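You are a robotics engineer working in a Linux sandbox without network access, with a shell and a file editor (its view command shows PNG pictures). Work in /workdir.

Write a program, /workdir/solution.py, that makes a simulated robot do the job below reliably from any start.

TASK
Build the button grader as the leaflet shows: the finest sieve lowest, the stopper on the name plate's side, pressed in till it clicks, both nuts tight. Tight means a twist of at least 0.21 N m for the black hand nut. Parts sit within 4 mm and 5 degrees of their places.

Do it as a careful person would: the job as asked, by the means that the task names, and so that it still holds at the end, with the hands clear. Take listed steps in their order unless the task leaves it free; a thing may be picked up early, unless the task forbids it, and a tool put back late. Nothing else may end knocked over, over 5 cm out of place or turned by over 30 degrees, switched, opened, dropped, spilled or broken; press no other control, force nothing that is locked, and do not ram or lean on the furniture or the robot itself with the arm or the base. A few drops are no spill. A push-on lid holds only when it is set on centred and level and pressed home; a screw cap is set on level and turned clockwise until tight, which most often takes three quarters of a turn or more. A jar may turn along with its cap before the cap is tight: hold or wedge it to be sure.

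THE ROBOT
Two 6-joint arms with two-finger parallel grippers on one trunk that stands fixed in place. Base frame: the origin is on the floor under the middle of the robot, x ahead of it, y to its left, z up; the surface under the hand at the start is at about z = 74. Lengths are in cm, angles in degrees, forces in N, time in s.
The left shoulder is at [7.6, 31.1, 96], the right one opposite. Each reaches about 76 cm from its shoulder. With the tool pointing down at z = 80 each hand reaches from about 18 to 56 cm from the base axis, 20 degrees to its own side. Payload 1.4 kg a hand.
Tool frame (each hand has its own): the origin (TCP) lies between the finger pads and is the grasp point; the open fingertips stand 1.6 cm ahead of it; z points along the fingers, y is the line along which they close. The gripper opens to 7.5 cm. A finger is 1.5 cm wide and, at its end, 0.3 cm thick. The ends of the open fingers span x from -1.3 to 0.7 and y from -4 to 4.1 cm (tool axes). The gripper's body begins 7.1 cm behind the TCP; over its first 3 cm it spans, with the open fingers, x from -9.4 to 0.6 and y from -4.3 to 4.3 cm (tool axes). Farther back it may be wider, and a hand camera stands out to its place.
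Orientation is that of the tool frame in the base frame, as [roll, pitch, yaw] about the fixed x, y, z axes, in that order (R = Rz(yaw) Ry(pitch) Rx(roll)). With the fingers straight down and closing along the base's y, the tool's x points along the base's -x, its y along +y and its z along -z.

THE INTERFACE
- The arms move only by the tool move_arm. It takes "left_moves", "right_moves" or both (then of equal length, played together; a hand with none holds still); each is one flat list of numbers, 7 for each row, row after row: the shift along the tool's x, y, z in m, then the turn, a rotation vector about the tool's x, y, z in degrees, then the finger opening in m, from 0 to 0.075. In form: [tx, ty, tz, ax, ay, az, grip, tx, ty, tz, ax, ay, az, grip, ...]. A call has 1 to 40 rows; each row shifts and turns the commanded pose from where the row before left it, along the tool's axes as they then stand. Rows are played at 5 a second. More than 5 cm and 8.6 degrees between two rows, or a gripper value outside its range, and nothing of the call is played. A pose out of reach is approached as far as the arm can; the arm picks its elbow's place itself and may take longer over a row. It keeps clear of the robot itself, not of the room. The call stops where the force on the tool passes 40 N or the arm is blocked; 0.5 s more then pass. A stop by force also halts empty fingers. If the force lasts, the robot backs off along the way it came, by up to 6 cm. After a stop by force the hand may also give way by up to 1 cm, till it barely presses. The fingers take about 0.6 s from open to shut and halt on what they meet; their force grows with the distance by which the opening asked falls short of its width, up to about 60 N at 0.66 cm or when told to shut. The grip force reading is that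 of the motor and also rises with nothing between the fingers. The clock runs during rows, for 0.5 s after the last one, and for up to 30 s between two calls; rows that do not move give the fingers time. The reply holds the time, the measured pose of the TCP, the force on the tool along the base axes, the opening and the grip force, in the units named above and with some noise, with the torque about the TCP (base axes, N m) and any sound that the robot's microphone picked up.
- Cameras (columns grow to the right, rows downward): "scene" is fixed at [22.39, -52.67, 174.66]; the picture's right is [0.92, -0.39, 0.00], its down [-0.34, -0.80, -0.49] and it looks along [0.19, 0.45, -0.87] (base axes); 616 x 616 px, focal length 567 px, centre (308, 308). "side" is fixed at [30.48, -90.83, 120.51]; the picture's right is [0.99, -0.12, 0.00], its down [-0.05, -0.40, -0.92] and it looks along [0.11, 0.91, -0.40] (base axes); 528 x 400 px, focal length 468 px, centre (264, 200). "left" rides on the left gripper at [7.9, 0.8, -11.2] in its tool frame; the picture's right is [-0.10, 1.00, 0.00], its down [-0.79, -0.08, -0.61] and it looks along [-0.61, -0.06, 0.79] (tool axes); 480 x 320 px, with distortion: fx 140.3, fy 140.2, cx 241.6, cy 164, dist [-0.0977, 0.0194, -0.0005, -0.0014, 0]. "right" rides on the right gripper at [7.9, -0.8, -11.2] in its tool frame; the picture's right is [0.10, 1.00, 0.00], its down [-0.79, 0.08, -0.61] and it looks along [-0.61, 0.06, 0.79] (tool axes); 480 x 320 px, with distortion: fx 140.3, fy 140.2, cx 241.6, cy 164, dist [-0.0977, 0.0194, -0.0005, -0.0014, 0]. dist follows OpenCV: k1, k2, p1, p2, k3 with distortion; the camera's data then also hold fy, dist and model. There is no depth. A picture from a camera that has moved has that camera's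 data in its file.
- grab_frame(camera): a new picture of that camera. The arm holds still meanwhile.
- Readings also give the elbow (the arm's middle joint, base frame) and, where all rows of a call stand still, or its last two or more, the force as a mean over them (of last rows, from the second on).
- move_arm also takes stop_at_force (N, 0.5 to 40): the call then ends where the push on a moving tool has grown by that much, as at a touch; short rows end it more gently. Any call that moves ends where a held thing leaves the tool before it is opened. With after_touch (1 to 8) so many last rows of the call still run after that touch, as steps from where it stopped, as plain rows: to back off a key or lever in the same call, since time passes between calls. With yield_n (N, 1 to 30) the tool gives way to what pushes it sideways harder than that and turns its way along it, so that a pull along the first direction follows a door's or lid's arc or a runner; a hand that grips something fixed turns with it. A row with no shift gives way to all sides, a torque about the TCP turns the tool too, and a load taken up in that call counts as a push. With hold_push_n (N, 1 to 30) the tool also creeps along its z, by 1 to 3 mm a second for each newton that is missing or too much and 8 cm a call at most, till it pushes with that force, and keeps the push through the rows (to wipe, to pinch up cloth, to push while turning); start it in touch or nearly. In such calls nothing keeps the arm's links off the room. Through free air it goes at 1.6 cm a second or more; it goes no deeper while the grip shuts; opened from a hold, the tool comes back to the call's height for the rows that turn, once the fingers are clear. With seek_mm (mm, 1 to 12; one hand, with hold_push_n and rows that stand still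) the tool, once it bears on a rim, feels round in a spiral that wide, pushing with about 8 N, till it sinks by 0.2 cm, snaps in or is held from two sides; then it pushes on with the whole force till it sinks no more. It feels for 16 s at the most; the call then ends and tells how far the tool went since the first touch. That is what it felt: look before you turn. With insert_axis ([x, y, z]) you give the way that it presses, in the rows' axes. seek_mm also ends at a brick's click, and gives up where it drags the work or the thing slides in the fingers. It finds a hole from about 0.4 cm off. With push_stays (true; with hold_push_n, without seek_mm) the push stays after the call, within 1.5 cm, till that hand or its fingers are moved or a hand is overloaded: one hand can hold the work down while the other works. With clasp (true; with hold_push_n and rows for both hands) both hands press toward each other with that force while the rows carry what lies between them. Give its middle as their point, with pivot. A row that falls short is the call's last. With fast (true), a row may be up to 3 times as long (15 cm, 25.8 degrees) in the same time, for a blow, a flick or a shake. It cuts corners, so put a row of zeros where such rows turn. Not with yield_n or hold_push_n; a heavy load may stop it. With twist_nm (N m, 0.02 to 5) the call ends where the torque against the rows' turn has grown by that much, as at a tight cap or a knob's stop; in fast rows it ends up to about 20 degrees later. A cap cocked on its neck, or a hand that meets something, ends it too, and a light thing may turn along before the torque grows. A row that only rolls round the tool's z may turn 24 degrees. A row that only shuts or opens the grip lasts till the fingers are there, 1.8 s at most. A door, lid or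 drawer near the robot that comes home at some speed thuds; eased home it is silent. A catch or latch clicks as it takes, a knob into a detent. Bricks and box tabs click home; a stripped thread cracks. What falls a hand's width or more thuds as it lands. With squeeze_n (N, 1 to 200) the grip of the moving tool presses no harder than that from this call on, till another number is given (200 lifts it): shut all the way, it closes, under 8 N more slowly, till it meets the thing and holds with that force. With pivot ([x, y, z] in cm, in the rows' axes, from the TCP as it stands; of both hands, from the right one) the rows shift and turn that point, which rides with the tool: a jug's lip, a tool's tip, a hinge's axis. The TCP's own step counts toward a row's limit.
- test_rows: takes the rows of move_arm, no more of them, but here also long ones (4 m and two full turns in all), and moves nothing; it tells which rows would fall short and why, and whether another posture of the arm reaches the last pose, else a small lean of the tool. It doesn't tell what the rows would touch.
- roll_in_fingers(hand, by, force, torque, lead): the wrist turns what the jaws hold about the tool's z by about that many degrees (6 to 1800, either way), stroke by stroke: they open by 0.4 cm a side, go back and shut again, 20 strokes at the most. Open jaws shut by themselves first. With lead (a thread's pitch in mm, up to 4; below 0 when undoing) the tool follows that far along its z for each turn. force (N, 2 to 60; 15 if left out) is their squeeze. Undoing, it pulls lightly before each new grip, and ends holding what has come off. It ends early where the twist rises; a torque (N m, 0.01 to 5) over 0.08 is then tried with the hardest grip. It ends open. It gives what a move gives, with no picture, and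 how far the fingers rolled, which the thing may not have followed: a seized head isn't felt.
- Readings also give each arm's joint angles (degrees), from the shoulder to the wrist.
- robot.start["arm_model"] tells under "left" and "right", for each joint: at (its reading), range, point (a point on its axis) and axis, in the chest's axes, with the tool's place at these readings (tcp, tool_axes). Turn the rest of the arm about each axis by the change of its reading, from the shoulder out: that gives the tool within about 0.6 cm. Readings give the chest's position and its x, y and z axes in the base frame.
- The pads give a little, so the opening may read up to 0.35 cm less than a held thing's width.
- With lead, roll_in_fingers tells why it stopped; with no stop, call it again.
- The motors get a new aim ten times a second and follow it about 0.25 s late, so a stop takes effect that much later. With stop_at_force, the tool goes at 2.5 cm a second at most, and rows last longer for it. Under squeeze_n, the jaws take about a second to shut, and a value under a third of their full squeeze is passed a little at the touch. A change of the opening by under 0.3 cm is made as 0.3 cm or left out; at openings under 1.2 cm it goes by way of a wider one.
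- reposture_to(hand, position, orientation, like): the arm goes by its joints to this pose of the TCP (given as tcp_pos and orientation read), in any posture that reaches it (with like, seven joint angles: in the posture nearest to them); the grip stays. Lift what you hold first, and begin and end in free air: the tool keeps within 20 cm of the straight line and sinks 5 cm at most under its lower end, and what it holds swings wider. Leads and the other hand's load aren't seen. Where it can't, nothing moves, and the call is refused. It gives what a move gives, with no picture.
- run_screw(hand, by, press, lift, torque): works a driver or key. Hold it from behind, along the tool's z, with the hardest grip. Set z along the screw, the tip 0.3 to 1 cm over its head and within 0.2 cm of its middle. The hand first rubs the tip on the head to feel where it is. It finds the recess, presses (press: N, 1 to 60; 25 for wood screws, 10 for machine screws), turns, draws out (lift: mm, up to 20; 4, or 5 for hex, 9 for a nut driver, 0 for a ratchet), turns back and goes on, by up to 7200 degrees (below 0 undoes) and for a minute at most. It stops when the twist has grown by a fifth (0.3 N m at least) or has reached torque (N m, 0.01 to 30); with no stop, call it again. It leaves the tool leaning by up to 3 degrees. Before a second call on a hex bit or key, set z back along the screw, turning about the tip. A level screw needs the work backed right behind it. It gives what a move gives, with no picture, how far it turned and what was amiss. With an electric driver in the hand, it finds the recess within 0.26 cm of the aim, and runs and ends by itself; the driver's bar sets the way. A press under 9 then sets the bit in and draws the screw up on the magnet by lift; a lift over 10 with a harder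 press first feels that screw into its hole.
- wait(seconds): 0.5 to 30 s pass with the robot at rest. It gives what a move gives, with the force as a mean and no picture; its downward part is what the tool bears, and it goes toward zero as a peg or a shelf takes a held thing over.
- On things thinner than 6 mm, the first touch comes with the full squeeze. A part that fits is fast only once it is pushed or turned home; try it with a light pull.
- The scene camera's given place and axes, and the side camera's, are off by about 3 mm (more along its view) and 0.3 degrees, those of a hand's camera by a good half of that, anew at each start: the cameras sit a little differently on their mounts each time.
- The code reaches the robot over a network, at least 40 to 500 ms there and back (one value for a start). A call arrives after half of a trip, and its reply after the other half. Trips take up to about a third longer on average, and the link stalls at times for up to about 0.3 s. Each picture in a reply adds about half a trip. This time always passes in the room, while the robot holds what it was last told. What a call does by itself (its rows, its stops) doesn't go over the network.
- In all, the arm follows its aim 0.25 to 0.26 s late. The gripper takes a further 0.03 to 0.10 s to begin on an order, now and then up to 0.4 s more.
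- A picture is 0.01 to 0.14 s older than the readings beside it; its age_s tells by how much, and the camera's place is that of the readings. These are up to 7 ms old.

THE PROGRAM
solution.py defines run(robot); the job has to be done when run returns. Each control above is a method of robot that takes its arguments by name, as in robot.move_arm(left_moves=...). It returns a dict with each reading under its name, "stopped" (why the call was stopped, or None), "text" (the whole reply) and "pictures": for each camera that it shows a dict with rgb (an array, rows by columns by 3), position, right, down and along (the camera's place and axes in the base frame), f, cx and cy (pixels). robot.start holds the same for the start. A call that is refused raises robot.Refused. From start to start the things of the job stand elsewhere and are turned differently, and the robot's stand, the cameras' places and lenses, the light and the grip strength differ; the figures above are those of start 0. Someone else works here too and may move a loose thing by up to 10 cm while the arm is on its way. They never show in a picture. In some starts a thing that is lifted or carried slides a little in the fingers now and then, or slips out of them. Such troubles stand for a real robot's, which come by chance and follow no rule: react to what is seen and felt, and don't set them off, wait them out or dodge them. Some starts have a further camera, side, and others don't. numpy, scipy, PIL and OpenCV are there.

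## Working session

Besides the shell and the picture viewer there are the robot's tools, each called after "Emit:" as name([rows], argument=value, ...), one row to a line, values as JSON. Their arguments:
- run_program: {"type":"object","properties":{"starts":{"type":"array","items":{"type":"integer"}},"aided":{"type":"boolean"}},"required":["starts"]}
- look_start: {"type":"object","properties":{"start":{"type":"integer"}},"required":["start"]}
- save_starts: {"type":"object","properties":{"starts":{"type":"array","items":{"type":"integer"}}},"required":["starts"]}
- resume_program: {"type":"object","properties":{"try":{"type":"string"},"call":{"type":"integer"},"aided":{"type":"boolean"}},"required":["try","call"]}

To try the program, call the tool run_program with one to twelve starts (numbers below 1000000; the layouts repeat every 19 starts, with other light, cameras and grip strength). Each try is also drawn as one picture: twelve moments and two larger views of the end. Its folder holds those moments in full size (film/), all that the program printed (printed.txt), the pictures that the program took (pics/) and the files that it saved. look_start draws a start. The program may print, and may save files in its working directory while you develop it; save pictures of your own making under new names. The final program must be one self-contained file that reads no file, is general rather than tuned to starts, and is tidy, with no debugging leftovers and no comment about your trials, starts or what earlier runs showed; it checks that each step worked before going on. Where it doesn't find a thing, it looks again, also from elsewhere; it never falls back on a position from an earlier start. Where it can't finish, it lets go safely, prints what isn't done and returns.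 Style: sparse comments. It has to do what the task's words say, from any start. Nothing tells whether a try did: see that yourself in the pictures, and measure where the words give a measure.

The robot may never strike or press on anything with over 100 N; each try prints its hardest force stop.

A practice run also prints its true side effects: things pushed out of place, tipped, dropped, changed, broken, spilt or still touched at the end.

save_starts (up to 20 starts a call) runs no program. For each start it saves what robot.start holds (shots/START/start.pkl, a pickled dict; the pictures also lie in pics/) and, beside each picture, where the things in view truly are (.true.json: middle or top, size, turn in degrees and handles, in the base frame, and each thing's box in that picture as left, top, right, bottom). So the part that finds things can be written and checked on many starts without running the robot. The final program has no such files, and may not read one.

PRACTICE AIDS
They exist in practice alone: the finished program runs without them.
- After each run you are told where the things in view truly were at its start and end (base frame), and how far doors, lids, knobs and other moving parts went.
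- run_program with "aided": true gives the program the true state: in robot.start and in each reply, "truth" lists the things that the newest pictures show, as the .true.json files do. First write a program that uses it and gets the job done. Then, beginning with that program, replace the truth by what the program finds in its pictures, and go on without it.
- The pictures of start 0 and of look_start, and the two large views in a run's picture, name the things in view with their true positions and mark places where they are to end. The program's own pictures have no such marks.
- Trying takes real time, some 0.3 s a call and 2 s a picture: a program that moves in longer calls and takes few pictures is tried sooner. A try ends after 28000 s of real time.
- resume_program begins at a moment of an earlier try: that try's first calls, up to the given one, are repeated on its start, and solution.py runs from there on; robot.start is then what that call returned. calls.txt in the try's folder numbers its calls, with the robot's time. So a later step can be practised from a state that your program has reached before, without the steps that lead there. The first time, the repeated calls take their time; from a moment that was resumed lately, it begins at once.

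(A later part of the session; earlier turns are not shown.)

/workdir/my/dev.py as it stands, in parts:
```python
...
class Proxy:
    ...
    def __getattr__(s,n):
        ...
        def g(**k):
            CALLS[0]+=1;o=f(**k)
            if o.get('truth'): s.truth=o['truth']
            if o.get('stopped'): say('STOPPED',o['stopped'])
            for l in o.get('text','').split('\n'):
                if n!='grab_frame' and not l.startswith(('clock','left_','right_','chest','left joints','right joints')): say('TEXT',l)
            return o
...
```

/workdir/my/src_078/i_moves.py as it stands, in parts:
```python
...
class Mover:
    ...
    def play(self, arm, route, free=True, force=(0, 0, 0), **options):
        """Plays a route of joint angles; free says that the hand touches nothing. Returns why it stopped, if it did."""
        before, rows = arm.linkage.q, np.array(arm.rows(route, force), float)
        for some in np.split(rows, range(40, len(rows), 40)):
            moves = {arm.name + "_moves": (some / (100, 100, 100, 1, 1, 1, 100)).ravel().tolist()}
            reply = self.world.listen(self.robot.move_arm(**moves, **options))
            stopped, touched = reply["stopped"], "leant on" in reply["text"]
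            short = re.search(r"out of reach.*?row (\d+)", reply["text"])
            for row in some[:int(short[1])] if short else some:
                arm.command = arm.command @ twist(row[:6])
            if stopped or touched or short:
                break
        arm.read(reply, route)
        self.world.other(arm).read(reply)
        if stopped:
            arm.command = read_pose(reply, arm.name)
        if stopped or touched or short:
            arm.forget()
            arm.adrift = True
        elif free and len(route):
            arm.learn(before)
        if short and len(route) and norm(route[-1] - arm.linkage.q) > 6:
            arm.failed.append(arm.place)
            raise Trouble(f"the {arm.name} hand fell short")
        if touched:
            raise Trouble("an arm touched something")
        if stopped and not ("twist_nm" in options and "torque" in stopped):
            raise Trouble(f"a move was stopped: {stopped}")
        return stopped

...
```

Emit:
run_program(starts=[221,222,223,224,225,226,227,228,229,230,231,232])

```text
start 221: the program ran to its end; ended at 659 s after 368 calls; force stops 0; side effects: none; picture: runs/078_start221/film.png
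truly, at the start (base frame, cm): grader base middle [48.7, 6.1, 86.4], turned -83.0 degrees; white catch pan middle [55.7, 46.4, 75.5], turned 11.0 degrees; red sieve middle [60.6, -18.3, 75.5], turned 0.0 degrees; yellow sieve middle [37.3, 26.0, 75.5], turned -90.0 degrees; green sieve middle [60.7, -33.7, 75.5], turned -139.0 degrees; blue sieve middle [37.0, 43.0, 75.5], turned 70.0 degrees; black sieve middle [40.3, -19.1, 75.5], turned -102.0 degrees; wooden lid middle [57.0, 27.7, 75.5], turned -78.0 degrees; cross bar middle [31.0, 0.4, 74.6], turned -99.0 degrees; rubber buffer middle [33.8, -35.7, 74.5], turned -12.0 degrees; rubber buffer middle [52.3, -46.4, 74.5], turned -98.0 degrees; orange stopper middle [65.1, 2.8, 75.1], turned -9.0 degrees; black hand nut middle [34.1, -31.0, 74.8], turned 110.0 degrees; black hand nut middle [46.1, -38.0, 74.8], turned 54.0 degrees
truly, at the end (base frame, cm): grader base middle [49.2, 6.2, 86.4], turned -80.0 degrees; white catch pan middle [49.3, 6.2, 78.8], turned -80.0 degrees; red sieve middle [36.1, -45.5, 75.5], turned -5.0 degrees; yellow sieve middle [37.3, 26.0, 75.5], turned -90.0 degrees; green sieve middle [60.7, -33.7, 75.5], turned -139.0 degrees; blue sieve middle [37.0, 43.0, 75.5], turned 70.0 degrees; black sieve middle [40.3, -19.1, 75.5], turned -102.0 degrees; wooden lid middle [57.0, 27.7, 75.5], turned -78.0 degrees; cross bar middle [31.0, 0.4, 74.6], turned -99.0 degrees; rubber buffer middle [33.8, -35.7, 74.5], turned -12.0 degrees; rubber buffer middle [52.3, -46.4, 74.5], turned -98.0 degrees; orange stopper middle [65.1, 2.8, 75.1], turned -9.0 degrees; black hand nut middle [34.1, -31.0, 74.8], turned 110.0 degrees; black hand nut middle [46.1, -38.0, 74.8], turned 54.0 degrees
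Setback: the white does not sit in its place
Setback: the white does not sit in its place
Setback: the white does not sit in its place
Setback: the white does not sit in its place
Setback: the base is not where it was
Setback: the base is not where it was
Setback: the base is not where it was
Setback: the base is not where it was
Setback: the base is not where it was
Setback: the base is not where it was
Stopped: the base is not where it was
Not done: fitting red, yellow, green, blue, black, lid, stopper, bar, buffer, buffer, nut, nut

start 222: the program ran to its end; ended at 1612 s after 745 calls; force stops 0; side effects: none; picture: runs/078_start222/film.png
truly, at the start (base frame, cm): grader base middle [49.8, 10.8, 86.4], turned -91.0 degrees; white catch pan middle [61.2, 55.5, 75.5], turned -24.0 degrees; red sieve middle [63.2, -10.8, 75.5], turned 171.0 degrees; yellow sieve middle [42.6, 35.0, 75.5], turned -118.0 degrees; green sieve middle [70.4, -26.6, 75.5], turned -112.0 degrees; blue sieve middle [40.3, 55.2, 75.5], turned -123.0 degrees; black sieve middle [34.7, -11.7, 75.5], turned -103.0 degrees; wooden lid middle [59.5, 33.8, 75.5], turned -92.0 degrees; cross bar middle [34.6, 12.5, 74.6], turned 98.0 degrees; rubber buffer middle [50.2, -39.4, 74.5], turned -145.0 degrees; rubber buffer middle [44.7, -23.4, 74.5], turned -23.0 degrees; orange stopper middle [36.8, -29.7, 75.1], turned -23.0 degrees; black hand nut middle [32.4, -40.6, 74.8], turned -7.0 degrees; black hand nut middle [51.6, -19.4, 74.8], turned -16.0 degrees
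truly, at the end (base frame, cm): grader base middle [42.1, 3.1, 86.4], turned -107.0 degrees; white catch pan middle [42.1, 3.2, 78.8], turned 163.0 degrees; red sieve middle [42.2, 3.2, 81.3], turned 163.0 degrees; yellow sieve middle [42.2, 3.2, 83.8], turned 73.0 degrees; green sieve middle [42.2, 3.2, 86.3], turned -17.0 degrees; blue sieve middle [42.1, 3.3, 88.8], turned 73.0 degrees; black sieve middle [42.2, 3.2, 91.3], turned -107.0 degrees; wooden lid middle [42.2, 3.2, 93.8], turned -107.0 degrees; cross bar middle [42.0, 3.0, 96.1], turned 73.0 degrees; rubber buffer middle [44.8, 11.9, 97.2], turned -84.0 degrees; rubber buffer middle [39.3, -5.7, 97.2], turned 29.0 degrees; orange stopper middle [39.3, 4.1, 93.9], turned -41.0 degrees; black hand nut middle [39.4, -5.7, 98.5], turned 67.0 degrees; black hand nut middle [44.8, 11.9, 98.5], turned 48.0 degrees
Setback: the yellow is not where it was
The button grader is built.

start 223: the program ran to its end; ended at 1571 s after 784 calls; force stops 0; side effects: none; picture: runs/078_start223/film.png
truly, at the start (base frame, cm): grader base middle [51.9, 5.6, 86.4], turned -91.0 degrees; white catch pan middle [63.2, 44.8, 75.5], turned -40.0 degrees; red sieve middle [61.8, -13.9, 75.5], turned 83.0 degrees; yellow sieve middle [38.2, 29.0, 75.5], turned 80.0 degrees; green sieve middle [66.6, -40.4, 75.5], turned -103.0 degrees; blue sieve middle [44.6, 44.8, 75.5], turned -10.0 degrees; black sieve middle [36.5, -18.8, 75.5], turned -41.0 degrees; wooden lid middle [57.3, 26.1, 75.5], turned -99.0 degrees; cross bar middle [33.9, 9.9, 74.6], turned -74.0 degrees; rubber buffer middle [31.3, -45.1, 74.5], turned 53.0 degrees; rubber buffer middle [51.1, -26.5, 74.5], turned 136.0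 degrees; orange stopper middle [37.4, -5.1, 75.1], turned -168.0 degrees; black hand nut middle [43.9, -31.1, 74.8], turned 62.0 degrees; black hand nut middle [47.1, -41.9, 74.8], turned -134.0 degrees
truly, at the end (base frame, cm): grader base middle [42.0, -14.7, 86.4], turned -105.0 degrees; white catch pan middle [42.0, -14.8, 78.8], turned -105.0 degrees; red sieve middle [41.9, -14.7, 81.3], turned 76.0 degrees; yellow sieve middle [41.9, -14.7, 83.8], turned -14.0 degrees; green sieve middle [41.8, -14.7, 86.3], turned -105.0 degrees; blue sieve middle [41.9, -14.8, 88.8], turned -105.0 degrees; black sieve middle [41.9, -14.8, 91.3], turned -15.0 degrees; wooden lid middle [41.9, -14.9, 93.8], turned -105.0 degrees; cross bar middle [41.9, -14.7, 96.1], turned -105.0 degrees; rubber buffer middle [39.5, -23.7, 97.2], turned 171.0 degrees; rubber buffer middle [44.2, -5.8, 97.2], turned 171.0 degrees; orange stopper middle [39.0, -14.1, 93.9], turned 148.0 degrees; black hand nut middle [44.3, -5.8, 98.5], turned 39.0 degrees; black hand nut middle [39.6, -23.6, 98.5], turned -83.0 degrees
Setback: the green is not where it was
The button grader is built.

start 224: the program ran to its end; ended at 1583 s after 739 calls; force stops 0; side effects: none; picture: runs/078_start224/film.png
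truly, at the start (base frame, cm): grader base middle [53.1, 8.4, 86.4], turned -94.0 degrees; white catch pan middle [58.4, 49.7, 75.5], turned 86.0 degrees; red sieve middle [49.7, -13.7, 75.5], turned -64.0 degrees; yellow sieve middle [39.5, 31.3, 75.5], turned 9.0 degrees; green sieve middle [64.6, -34.5, 75.5], turned 77.0 degrees; blue sieve middle [41.7, 48.7, 75.5], turned 72.0 degrees; black sieve middle [33.5, -11.7, 75.5], turned -82.0 degrees; wooden lid middle [57.5, 32.4, 75.5], turned -106.0 degrees; cross bar middle [35.5, 13.7, 74.6], turned -131.0 degrees; rubber buffer middle [63.7, -5.1, 74.5], turned 171.0 degrees; rubber buffer middle [34.9, -24.7, 74.5], turned -20.0 degrees; orange stopper middle [35.9, -37.7, 75.1], turned -153.0 degrees; black hand nut middle [42.0, -42.3, 74.8], turned 101.0 degrees; black hand nut middle [51.0, -41.0, 74.8], turned 18.0 degrees
truly, at the end (base frame, cm): grader base middle [44.0, 5.1, 86.4], turned -115.0 degrees; white catch pan middle [44.1, 5.1, 78.8], turned -25.0 degrees; red sieve middle [44.1, 5.1, 81.3], turned -25.0 degrees; yellow sieve middle [44.0, 5.1, 83.8], turned -115.0 degrees; green sieve middle [44.0, 5.2, 86.3], turned 155.0 degrees; blue sieve middle [43.9, 5.2, 88.8], turned -25.0 degrees; black sieve middle [43.9, 5.2, 91.3], turned -115.0 degrees; wooden lid middle [43.9, 5.1, 93.8], turned -115.0 degrees; cross bar middle [44.1, 5.1, 96.1], turned -115.0 degrees; rubber buffer middle [47.9, 13.4, 97.2], turned -164.0 degrees; rubber buffer middle [40.0, -3.2, 97.2], turned 33.0 degrees; orange stopper middle [41.2, 6.3, 93.9], turned -78.0 degrees; black hand nut middle [48.0, 13.4, 98.5], turned -176.0 degrees; black hand nut middle [40.1, -3.2, 98.5], turned 83.0 degrees
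The button grader is built.

start 225: the program ran to its end; ended at 1380 s after 609 calls; force stops 0; side effects: none; picture: runs/078_start225/film.png
truly, at the start (base frame, cm): grader base middle [48.7, 4.8, 86.4], turned -88.0 degrees; white catch pan middle [59.8, 45.6, 75.5], turned 23.0 degrees; red sieve middle [53.1, -16.7, 75.5], turned -169.0 degrees; yellow sieve middle [34.2, 28.2, 75.5], turned -137.0 degrees; green sieve middle [52.8, -37.8, 75.5], turned -32.0 degrees; blue sieve middle [32.4, 49.5, 75.5], turned -20.0 degrees; black sieve middle [37.4, -16.1, 75.5], turned -96.0 degrees; wooden lid middle [53.3, 26.1, 75.5], turned -101.0 degrees; cross bar middle [32.0, 5.1, 74.6], turned 94.0 degrees; rubber buffer middle [40.7, -48.6, 74.5], turned -178.0 degrees; rubber buffer middle [25.4, -13.3, 74.5], turned 52.0 degrees; orange stopper middle [34.8, -38.2, 75.1], turned 153.0 degrees; black hand nut middle [37.5, -26.0, 74.8], turned -111.0 degrees; black hand nut middle [30.1, -30.4, 74.8], turned 27.0 degrees
truly, at the end (base frame, cm): grader base middle [43.2, 0.9, 86.4], turned -100.0 degrees; white catch pan middle [43.2, 0.9, 78.8], turned -100.0 degrees; red sieve middle [43.2, 0.9, 81.3], turned -100.0 degrees; yellow sieve middle [43.2, 1.0, 83.8], turned 170.0 degrees; green sieve middle [43.1, 1.0, 86.3], turned 80.0 degrees; blue sieve middle [43.0, 1.0, 88.8], turned 170.0 degrees; black sieve middle [43.1, 1.0, 91.3], turned -100.0 degrees; wooden lid middle [43.1, 1.0, 93.8], turned -100.0 degrees; cross bar middle [43.1, 0.8, 96.1], turned 80.0 degrees; rubber buffer middle [41.6, -8.2, 97.2], turned -67.0 degrees; rubber buffer middle [44.7, 10.0, 97.2], turned 54.0 degrees; orange stopper middle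 [40.1, 1.5, 93.9], turned 163.0 degrees; black hand nut middle [41.6, -8.2, 98.5], turned -57.0 degrees; black hand nut middle [44.7, 9.9, 98.5], turned 99.0 degrees
The button grader is built.

start 226: the program ran to its end; ended at 1439 s after 645 calls; force stops 0; side effects: none; picture: runs/078_start226/film.png
truly, at the start (base frame, cm): grader base middle [47.5, 14.9, 86.4], turned 87.0 degrees; white catch pan middle [52.1, 56.1, 75.5], turned -69.0 degrees; red sieve middle [48.8, -7.2, 75.5], turned 7.0 degrees; yellow sieve middle [25.9, 34.9, 75.5], turned 62.0 degrees; green sieve middle [53.0, -23.1, 75.5], turned -127.0 degrees; blue sieve middle [34.0, 56.0, 75.5], turned 35.0 degrees; black sieve middle [33.9, -9.0, 75.5], turned -91.0 degrees; wooden lid middle [42.5, 36.2, 75.5], turned -103.0 degrees; cross bar middle [30.5, 13.4, 74.6], turned -104.0 degrees; rubber buffer middle [39.4, -22.3, 74.5], turned 76.0 degrees; rubber buffer middle [40.2, -34.0, 74.5], turned 32.0 degrees; orange stopper middle [39.7, -28.0, 75.1], turned 136.0 degrees; black hand nut middle [19.7, 9.7, 74.8], turned 1.0 degrees; black hand nut middle [21.6, -21.1, 74.8], turned 147.0 degrees
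truly, at the end (base frame, cm): grader base middle [40.8, 1.6, 86.4], turned 78.0 degrees; white catch pan middle [40.8, 1.7, 78.8], turned 168.0 degrees; red sieve middle [40.9, 1.7, 81.3], turned -11.0 degrees; yellow sieve middle [40.9, 1.7, 83.8], turned -101.0 degrees; green sieve middle [40.9, 1.7, 86.3], turned -101.0 degrees; blue sieve middle [40.8, 1.7, 88.8], turned -101.0 degrees; black sieve middle [40.7, 1.7, 91.3], turned -101.0 degrees; wooden lid middle [40.6, 1.6, 93.8], turned 79.0 degrees; cross bar middle [40.8, 1.6, 96.1], turned -102.0 degrees; rubber buffer middle [42.6, 10.6, 97.2], turned 35.0 degrees; rubber buffer middle [38.9, -7.5, 97.2], turned 117.0 degrees; orange stopper middle [43.6, 1.1, 93.9], turned 125.0 degrees; black hand nut middle [39.0, -7.4, 98.5], turned 50.0 degrees; black hand nut middle [42.7, 10.6, 98.5], turned -168.0 degrees
The button grader is built.

start 227: the program ran to its end; ended at 1546 s after 715 calls; force stops 0; side effects: none; picture: runs/078_start227/film.png
truly, at the start (base frame, cm): grader base middle [49.3, 3.9, 86.4], turned -97.0 degrees; white catch pan middle [56.8, 50.1, 75.5], turned -112.0 degrees; red sieve middle [58.3, -17.7, 75.5], turned -85.0 degrees; yellow sieve middle [37.4, 26.1, 75.5], turned 23.0 degrees; green sieve middle [63.2, -33.1, 75.5], turned -111.0 degrees; blue sieve middle [35.7, 43.4, 75.5], turned -157.0 degrees; black sieve middle [43.4, -17.7, 75.5], turned -93.0 degrees; wooden lid middle [60.6, 31.6, 75.5], turned 175.0 degrees; cross bar middle [34.3, 4.9, 74.6], turned -71.0 degrees; rubber buffer middle [30.1, -30.2, 74.5], turned 154.0 degrees; rubber buffer middle [61.4, -44.0, 74.5], turned 168.0 degrees; orange stopper middle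 [30.4, -22.7, 75.1], turned 78.0 degrees; black hand nut middle [42.8, -30.7, 74.8], turned 123.0 degrees; black hand nut middle [32.7, -14.5, 74.8], turned -165.0 degrees
truly, at the end (base frame, cm): grader base middle [42.2, -2.5, 86.4], turned -82.0 degrees; white catch pan middle [42.2, -2.5, 78.8], turned -172.0 degrees; red sieve middle [42.2, -2.5, 81.3], turned 9.0 degrees; yellow sieve middle [42.2, -2.5, 83.8], turned -81.0 degrees; green sieve middle [42.3, -2.6, 86.3], turned -81.0 degrees; blue sieve middle [42.4, -2.5, 88.8], turned 99.0 degrees; black sieve middle [42.4, -2.5, 91.3], turned -81.0 degrees; wooden lid middle [42.4, -2.5, 93.8], turned -81.0 degrees; cross bar middle [42.2, -2.7, 96.1], turned -82.0 degrees; rubber buffer middle [40.9, 6.5, 97.2], turned -177.0 degrees; rubber buffer middle [43.5, -11.7, 97.2], turned -103.0 degrees; orange stopper middle [39.4, -3.0, 93.9], turned 36.0 degrees; black hand nut middle [43.6, -11.7, 98.5], turned 163.0 degrees; black hand nut middle [40.9, 6.6, 98.5], turned -144.0 degrees
The button grader is built.

start 228: the program ran to its end; ended at 1419 s after 651 calls; force stops 0; side effects: none; picture: runs/078_start228/film.png
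truly, at the start (base frame, cm): grader base middle [49.3, 14.6, 86.4], turned -84.0 degrees; white catch pan middle [64.0, 55.2, 75.5], turned 103.0 degrees; red sieve middle [60.8, -7.1, 75.5], turned 95.0 degrees; yellow sieve middle [45.7, 37.6, 75.5], turned -83.0 degrees; green sieve middle [72.7, -22.5, 75.5], turned 113.0 degrees; blue sieve middle [47.2, 53.6, 75.5], turned -122.0 degrees; black sieve middle [44.1, -6.2, 75.5], turned -91.0 degrees; wooden lid middle [60.6, 34.4, 75.5], turned -94.0 degrees; cross bar middle [29.7, 25.6, 74.6], turned 91.0 degrees; rubber buffer middle [38.4, -40.3, 74.5], turned -65.0 degrees; rubber buffer middle [30.8, -2.6, 74.5], turned 49.0 degrees; orange stopper middle [33.0, -22.9, 75.1], turned -157.0 degrees; black hand nut middle [33.2, -12.1, 74.8], turned -123.0 degrees; black hand nut middle [48.9, -21.3, 74.8], turned -140.0 degrees
truly, at the end (base frame, cm): grader base middle [43.0, 1.5, 86.4], turned -92.0 degrees; white catch pan middle [43.0, 1.6, 78.8], turned -2.0 degrees; red sieve middle [43.0, 1.6, 81.3], turned 179.0 degrees; yellow sieve middle [42.9, 1.5, 83.8], turned 179.0 degrees; green sieve middle [42.8, 1.5, 86.3], turned 179.0 degrees; blue sieve middle [42.9, 1.4, 88.8], turned 88.0 degrees; black sieve middle [42.9, 1.5, 91.3], turned -92.0 degrees; wooden lid middle [43.0, 1.5, 93.8], turned -92.0 degrees; cross bar middle [43.0, 1.5, 96.1], turned 88.0 degrees; rubber buffer middle [42.7, -7.7, 97.2], turned 36.0 degrees; rubber buffer middle [43.2, 10.7, 97.2], turned 37.0 degrees; orange stopper middle [40.0, 1.6, 93.9], turned 171.0 degrees; black hand nut middle [43.3, 10.7, 98.5], turned -153.0 degrees; black hand nut middle [42.6, -7.7, 98.5], turned -91.0 degrees
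The button grader is built.

start 229: the program ran to its end; ended at 1848 s after 825 calls; force stops 0; side effects: none; picture: runs/078_start229/film.png
truly, at the start (base frame, cm): grader base middle [45.1, 9.4, 86.4], turned 177.0 degrees; white catch pan middle [54.7, 48.4, 75.5], turned -120.0 degrees; red sieve middle [50.5, -8.3, 75.5], turned 109.0 degrees; yellow sieve middle [31.0, 32.3, 75.5], turned 70.0 degrees; green sieve middle [36.2, -28.8, 75.5], turned 170.0 degrees; blue sieve middle [35.6, 56.3, 75.5], turned 83.0 degrees; black sieve middle [27.1, -13.8, 75.5], turned 165.0 degrees; wooden lid middle [49.1, 26.3, 75.5], turned -66.0 degrees; cross bar middle [23.2, 7.0, 74.6], turned 112.0 degrees; rubber buffer middle [32.0, -39.1, 74.5], turned 179.0 degrees; rubber buffer middle [49.9, -23.9, 74.5], turned 158.0 degrees; orange stopper middle [37.6, -7.7, 75.1], turned 22.0 degrees; black hand nut middle [20.9, -26.5, 74.8], turned 179.0 degrees; black hand nut middle [22.1, -32.1, 74.8], turned 153.0 degrees
truly, at the end (base frame, cm): grader base middle [35.3, 2.5, 86.4], turned -158.0 degrees; white catch pan middle [35.4, 2.5, 78.8], turned -158.0 degrees; red sieve middle [35.5, 2.6, 81.3], turned -158.0 degrees; yellow sieve middle [35.5, 2.6, 83.8], turned 112.0 degrees; green sieve middle [35.5, 2.5, 86.3], turned -158.0 degrees; blue sieve middle [35.5, 2.4, 88.8], turned 22.0 degrees; black sieve middle [35.4, 2.4, 91.3], turned -68.0 degrees; wooden lid middle [35.4, 2.5, 93.8], turned -158.0 degrees; cross bar middle [35.2, 2.5, 96.1], turned 22.0 degrees; rubber buffer middle [43.9, 6.0, 97.2], turned -108.0 degrees; rubber buffer middle [26.8, -0.8, 97.2], turned 157.0 degrees; orange stopper middle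 [34.3, 5.3, 93.9], turned 24.0 degrees; black hand nut middle [43.9, 5.9, 98.5], turned -150.0 degrees; black hand nut middle [26.8, -0.9, 98.5], turned -143.0 degrees
The button grader is built.

start 230: the program ran to its end; ended at 1480 s after 680 calls; force stops 0; side effects: none; picture: runs/078_start230/film.png
truly, at the start (base frame, cm): grader base middle [43.4, 12.6, 86.4], turned -172.0 degrees; white catch pan middle [47.8, 63.7, 75.5], turned -179.0 degrees; red sieve middle [47.4, -4.4, 75.5], turned -98.0 degrees; yellow sieve middle [34.2, 33.6, 75.5], turned 0.0 degrees; green sieve middle [41.1, -29.1, 75.5], turned -178.0 degrees; blue sieve middle [30.8, 53.0, 75.5], turned 104.0 degrees; black sieve middle [28.5, -5.4, 75.5], turned -74.0 degrees; wooden lid middle [49.7, 38.9, 75.5], turned 78.0 degrees; cross bar middle [26.7, 15.5, 74.6], turned -86.0 degrees; rubber buffer middle [61.7, -10.5, 74.5], turned -121.0 degrees; rubber buffer middle [39.6, -18.0, 74.5], turned -171.0 degrees; orange stopper middle [18.1, -2.2, 75.1], turned 82.0 degrees; black hand nut middle [21.1, 15.4, 74.8], turned -172.0 degrees; black hand nut middle [24.0, -17.8, 74.8], turned 116.0 degrees
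truly, at the end (base frame, cm): grader base middle [34.8, 3.3, 86.4], turned -144.0 degrees; white catch pan middle [34.9, 3.4, 78.8], turned -144.0 degrees; red sieve middle [34.9, 3.4, 81.3], turned -54.0 degrees; yellow sieve middle [34.8, 3.5, 83.8], turned 36.0 degrees; green sieve middle [34.9, 3.5, 86.3], turned -144.0 degrees; blue sieve middle [34.9, 3.4, 88.8], turned 126.0 degrees; black sieve middle [34.8, 3.4, 91.3], turned 36.0 degrees; wooden lid middle [34.8, 3.5, 93.8], turned -144.0 degrees; cross bar middle [34.8, 3.2, 96.1], turned -144.0 degrees; rubber buffer middle [42.3, 8.6, 97.2], turned -97.0 degrees; rubber buffer middle [27.3, -2.1, 97.2], turned -146.0 degrees; orange stopper middle [33.1, 5.9, 93.9], turned 105.0 degrees; black hand nut middle [42.3, 8.7, 98.5], turned 153.0 degrees; black hand nut middle [27.3, -2.0, 98.5], turned 160.0 degrees
Setback: a move was stopped: stopped in row 7 (right hand): the held thing left the tool; the commanded pose is now the measured one
The button grader is built.

start 231: the program ran to its end; ended at 1705 s after 722 calls; force stops 0; side effects: none; picture: runs/078_start231/film.png
truly, at the start (base frame, cm): grader base middle [45.7, 6.4, 86.4], turned -90.0 degrees; white catch pan middle [59.8, 42.5, 75.5], turned -62.0 degrees; red sieve middle [59.4, -15.9, 75.5], turned 171.0 degrees; yellow sieve middle [34.6, 30.9, 75.5], turned -76.0 degrees; green sieve middle [56.6, -39.0, 75.5], turned -39.0 degrees; blue sieve middle [34.0, 47.2, 75.5], turned 167.0 degrees; black sieve middle [37.3, -16.2, 75.5], turned -11.0 degrees; wooden lid middle [59.8, 26.1, 75.5], turned -84.0 degrees; cross bar middle [30.2, 10.8, 74.6], turned -63.0 degrees; rubber buffer middle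 [40.6, -27.4, 74.5], turned -148.0 degrees; rubber buffer middle [32.6, -33.6, 74.5], turned 17.0 degrees; orange stopper middle [39.9, -47.0, 75.1], turned -104.0 degrees; black hand nut middle [27.3, -29.6, 74.8], turned -136.0 degrees; black hand nut middle [35.1, -28.1, 74.8], turned 30.0 degrees
truly, at the end (base frame, cm): grader base middle [41.5, 5.7, 86.4], turned -112.0 degrees; white catch pan middle [41.4, 5.7, 78.8], turned 158.0 degrees; red sieve middle [41.5, 5.7, 81.3], turned 158.0 degrees; yellow sieve middle [41.5, 5.7, 83.8], turned 158.0 degrees; green sieve middle [41.4, 5.7, 86.3], turned 68.0 degrees; blue sieve middle [41.4, 5.6, 88.8], turned 68.0 degrees; black sieve middle [41.4, 5.6, 91.3], turned -22.0 degrees; wooden lid middle [41.5, 5.6, 93.8], turned -112.0 degrees; cross bar middle [41.3, 5.6, 96.1], turned -112.0 degrees; rubber buffer middle [44.8, 14.2, 97.2], turned -73.0 degrees; rubber buffer middle [37.9, -2.8, 97.2], turned 106.0 degrees; orange stopper middle [38.7, 6.7, 93.9], turned -16.0 degrees; black hand nut middle [44.9, 14.2, 98.5], turned -56.0 degrees; black hand nut middle [38.0, -2.8, 98.5], turned 87.0 degrees
Setback: the white is not where it was
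Setback: a move was stopped: stopped in row 6 (right hand): the held thing left the tool; the commanded pose is now the measured one
The button grader is built.

start 232: the program ran to its end; ended at 1860 s after 848 calls; force stops 0; side effects: none; picture: runs/078_start232/film.png
truly, at the start (base frame, cm): grader base middle [58.4, -0.9, 86.4], turned -100.0 degrees; white catch pan middle [68.5, 40.5, 75.5], turned -123.0 degrees; red sieve middle [66.3, -22.6, 75.5], turned 92.0 degrees; yellow sieve middle [44.1, 23.2, 75.5], turned -88.0 degrees; green sieve middle [64.8, -45.3, 75.5], turned 11.0 degrees; blue sieve middle [43.2, 38.4, 75.5], turned -107.0 degrees; black sieve middle [47.0, -21.0, 75.5], turned -90.0 degrees; wooden lid middle [63.7, 21.3, 75.5], turned -155.0 degrees; cross bar middle [40.3, 1.8, 74.6], turned -67.0 degrees; rubber buffer middle [39.7, -29.9, 74.5], turned 104.0 degrees; rubber buffer middle [45.3, -12.0, 74.5], turned 99.0 degrees; orange stopper middle [42.2, -41.5, 75.1], turned -173.0 degrees; black hand nut middle [45.5, -32.0, 74.8], turned -115.0 degrees; black hand nut middle [35.0, -13.4, 74.8], turned -110.0 degrees
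truly, at the end (base frame, cm): grader base middle [45.3, -1.2, 86.4], turned -78.0 degrees; white catch pan middle [45.3, -1.2, 78.8], turned -168.0 degrees; red sieve middle [45.4, -1.1, 81.3], turned -168.0 degrees; yellow sieve middle [45.4, -1.2, 83.8], turned -78.0 degrees; green sieve middle [45.3, -1.3, 86.3], turned 102.0 degrees; blue sieve middle [45.3, -1.3, 88.8], turned -78.0 degrees; black sieve middle [45.4, -1.4, 91.3], turned -78.0 degrees; wooden lid middle [45.3, -1.3, 93.8], turned -78.0 degrees; cross bar middle [45.2, -1.3, 96.1], turned -78.0 degrees; rubber buffer middle [43.4, 7.7, 97.2], turned 178.0 degrees; rubber buffer middle [47.1, -10.3, 97.2], turned 154.0 degrees; orange stopper middle [42.4, -1.9, 93.9], turned -142.0 degrees; black hand nut middle [43.4, 7.8, 98.5], turned -60.0 degrees; black hand nut middle [47.2, -10.3, 98.5], turned -96.0 degrees
Setback: a move was stopped: stopped in row 10 (left hand): the held thing left the tool; the commanded pose is now the measured one
Setback: the lid does not sit in its place
Setback: a move was stopped: stopped in row 9 (right hand): the held thing left the tool; the commanded pose is now the measured one
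The button grader is built.
```

View /workdir/runs/078_start221/film.png

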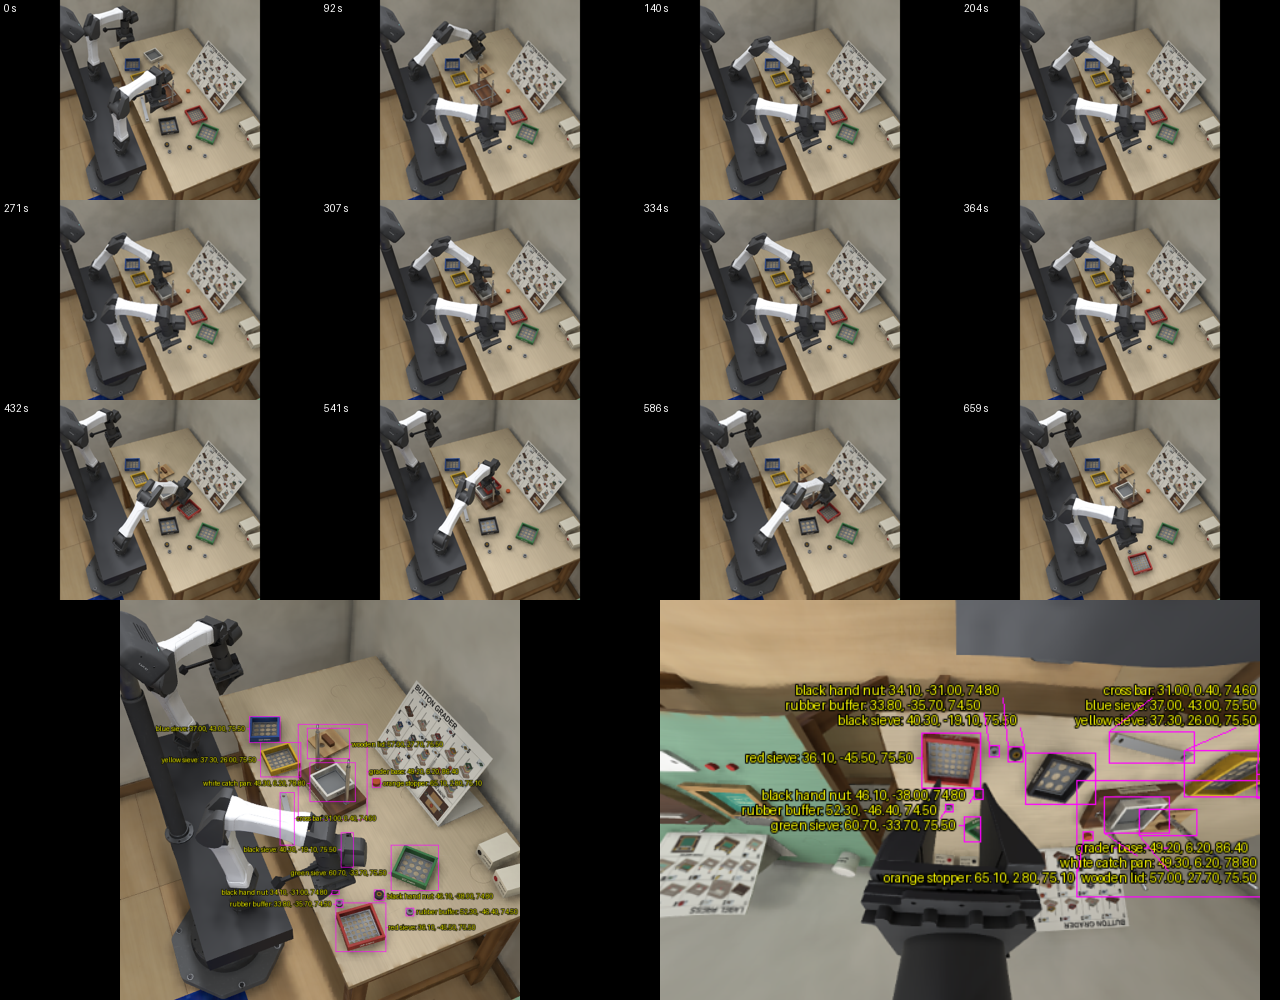

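```bash
cd /workdir; ls runs/078_start221/pics | wc -l; ls runs/078_start221/pics | head -80 | tr '\n' ' '; sed -n 1,140p runs/078_start221/calls.txt | tr '\n' ';' | sed 's/move_arm/m/g; s/grab_frame/G/g; s/ s / /g'; cat my/r1.py; cat my/dev.py
```

```text
346
000_left.json 000_left.png 000_right.json 000_right.png 000_scene.json 000_scene.png 000_side.json 000_side.png 001_scene.json 001_scene.png 006_left.json 006_left.png 008_left.json 008_left.png 011_left.json 011_left.png 013_left.json 013_left.png 016_left.json 016_left.png 018_left.json 018_left.png 022_right.json 022_right.png 024_right.json 024_right.png 027_right.json 027_right.png 029_right.json 029_right.png 032_right.json 032_right.png 034_right.json 034_right.png 037_scene.json 037_scene.png 040_left.json 040_left.png 043_left.json 043_left.png 053_left.json 053_left.png 055_left.json 055_left.png 059_left.json 059_left.png 060_scene.json 060_scene.png 063_left.json 063_left.png 064_scene.json 064_scene.png 068_left.json 068_left.png 069_scene.json 069_scene.png 071_left.json 071_left.png 072_scene.json 072_scene.png 077_left.json 077_left.png 078_scene.json 078_scene.png 081_left.json 081_left.png 082_scene.json 082_scene.png 084_left.json 084_left.png 085_scene.json 085_scene.png 088_left.json 088_left.png 089_scene.json 089_scene.png 090_left.json 090_left.png 091_scene.json 091_scene.png 1 0.1 G;2 4.5 m;3 7.1 m;4 8.1 m;5 8.2 G;6 11.8 m;7 11.8 G;8 15.1 m;9 15.1 G;10 19.7 m;11 19.7 G;12 24.5 m;13 24.6 G;14 28.4 m;15 28.4 G;16 30.8 m;17 31.8 m;18 31.9 G;19 35.7 m;20 35.8 G;21 38.9 m;22 39.0 G;23 43.5 m;24 43.6 G;25 48.3 m;26 48.4 G;27 52.1 m;28 52.2 G;29 54.5 m;30 54.5 G;31 81.8 m;32 81.8 G;33 84.1 m;34 85.1 m;35 85.1 G;36 86.9 m;37 87.8 m;38 88.8 m;39 89.8 m;40 90.8 m;41 92.2 m;42 93.0 m;43 93.0 G;44 95.0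 m;45 95.0 G;46 105.8 m;47 110.4 m;48 110.5 G;49 110.6 G;50 112.7 m;51 113.7 m;52 113.8 G;53 113.9 G;54 116.1 m;55 120.5 m;56 120.6 G;57 120.7 G;58 127.0 m;59 127.0 G;60 127.1 G;61 129.0 m;62 130.8 m;63 131.8 m;64 132.7 m;65 132.8 G;66 132.9 G;67 135.2 m;68 139.8 m;69 139.8 G;70 139.9 G;71 146.2 m;72 146.3 G;73 146.4 G;74 148.3 m;75 150.0 m;76 150.0 G;77 150.1 G;78 150.7 G;79 150.8 G;80 152.9 m;81 152.9 G;82 159.8 m;83 167.0 m;84 167.1 G;85 167.2 G;86 169.3 m;87 169.3 G;88 169.4 G;89 171.5 m;90 172.9 m;91 173.8 m;92 173.8 G;93 175.9 m;94 175.9 G;95 177.5 m;96 177.5 G;97 177.6 G;98 179.7 m;99 179.8 G;100 179.9 G;101 182.1 m;102 186.5 m;103 186.6 G;104 186.7 G;105 193.0 m;106 193.1 G;107 193.1 G;108 195.0 m;109 196.0 m;110 197.0 m;111 197.0 G;112 197.1 G;113 199.6 m;114 203.8 m;115 203.9 G;116 204.0 G;117 205.8 m;118 207.4 m;119 207.5 G;120 207.6 G;121 208.3 G;122 208.4 G;123 210.5 m;124 210.6 G;125 217.5 m;126 224.7 m;127 224.7 G;128 224.8 G;129 226.9 m;130 227.0 G;131 227.1 G;132 229.1 m;133 230.5 m;134 231.3 m;135 231.5 G;136 233.6 m;137 233.6 G;138 235.3 m;139 235.4 G;140 235.5 G;def run(robot):
    m=Builder(Proxy(robot))
    try:
        m.build();say('DONE');print('DONE')
    except Exception as why: say(traceback.format_exc());print(traceback.format_exc()[-150:]);m.give_up(why)

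# ---- dev hooks
import pickle, time, traceback, os
np.set_printoptions(precision=2,suppress=True,linewidth=200)
LOG=open('log.txt','a',buffering=1);T0=time.time();CALLS=[0]
def say(*a): print('%4.0f #%d'%(time.time()-T0,CALLS[0]),*a,file=LOG)
def draw(e,k=2):
    im=cv2.resize(e.view.rgb[:,:,::-1].astype(np.uint8),None,fx=k,fy=k,interpolation=cv2.INTER_CUBIC)
    if len(e.owner):
        W=np.array([b.W for b in e.bodies])[e.owner];uv=e.view.project(np.einsum('nij,nj->ni',W[:,:3,:3],e.local)+W[:,:3,3])
        for u,h in zip(uv,e.match): cv2.circle(im,tuple(int(round(((x+.5)*k-.5)*16)) for x in u),10,(0,255,0) if h>.5 else (0,255,255) if h>.15 else (0,0,255),-1,cv2.LINE_AA,4)
    return im
NAME={'grader base':'base','white catch pan':'white','wooden lid':'lid','cross bar':'bar','rubber buffer':'buffer','orange stopper':'stopper','black hand nut':'nut'}
class Proxy:
    def __init__(s,r): s.r=r;s.start=r.start;s.Refused=r.Refused;s.truth=None
    def __getattr__(s,n):
        f=getattr(s.r,n)
        def g(**k):
            CALLS[0]+=1;o=f(**k)
            if o.get('truth'): s.truth=o['truth']
            if o.get('stopped'): say('STOPPED',o['stopped'])
            for l in o.get('text','').split('\n'):
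                if n!='grab_frame' and not l.startswith(('clock','left_','right_','chest','left joints','right joints')): say('TEXT',l)
            return o
        return g
_look=World.look
def look(s,*n,**k):
    r=_look(s,*n,**k)
    if s.things and s.table is not None:
        for name,e in zip(n,s.belief.edges): cv2.imwrite('o%04d_%s.jpg'%(CALLS[0],name),draw(e),[cv2.IMWRITE_JPEG_QUALITY,88])
    return r
World.look=look
def true_rel(m,kind,near=None):
    """true centre of a thing in the true base's frame, yaw against the base, tilt"""
    tr=m.robot.truth or [];T=[t for t in tr if NAME.get(t['name'],t['name'].split()[0])==kind and 'box' not in t['name']]
    b=[t for t in tr if t['name']=='grader base']
    if b: m.tb=flat(*b[0]['centre'][:2],TABLE,b[0]['yaw'])
    if not T or not hasattr(m,'tb'): return None
    t=min(T,key=lambda t:norm(np.array(t['centre'])-near)) if near is not None else T[0]
    return apply(inv(m.tb),t['centre']),round(wrap(t['yaw']-yaw_of(m.tb)),1),t.get('tilt')
def save_state(m,name):
    r=m.robot;m.robot=m.world.robot=None;v=m.world.views;m.world.views=v[-2:];e=m.belief.edges;m.belief.edges=None
    ids={id(s):k for k,s in SHAPES.items()}
    class P(pickle.Pickler):
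        def persistent_id(s,o):
            if id(o) in ids: return ('shape',ids[id(o)])
            if isinstance(o,type) and globals().get(o.__name__) is o and o.__module__==Body.__module__: return ('class',o.__name__)
        def reducer_override(s,o):
            if type(o).__module__==Body.__module__ and not isinstance(o,(type,tuple)) and hasattr(o,'__dict__'): return (object.__new__,(type(o),),o.__dict__)
            return NotImplemented
    try: P(open(name+'.pkl','wb')).dump((CALLS[0],m.__dict__))
    except Exception as x: say('save failed',x)
    m.robot=m.world.robot=r;m.world.views=v;m.belief.edges=e;say('STATE',name)
def load_state(cls,robot,path):
    class U(pickle.Unpickler):
        def persistent_load(s,p): return SHAPES[p[1]] if p[0]=='shape' else globals()[p[1]]
    m=object.__new__(cls);CALLS[0],d=U(open(path,'rb')).load();m.__dict__.update(d);m.robot=m.world.robot=robot
    for a in m.arms.values(): a.__dict__.setdefault("trail",np.zeros((0,6)));a.__dict__.setdefault("adrift",False)
    return m
```

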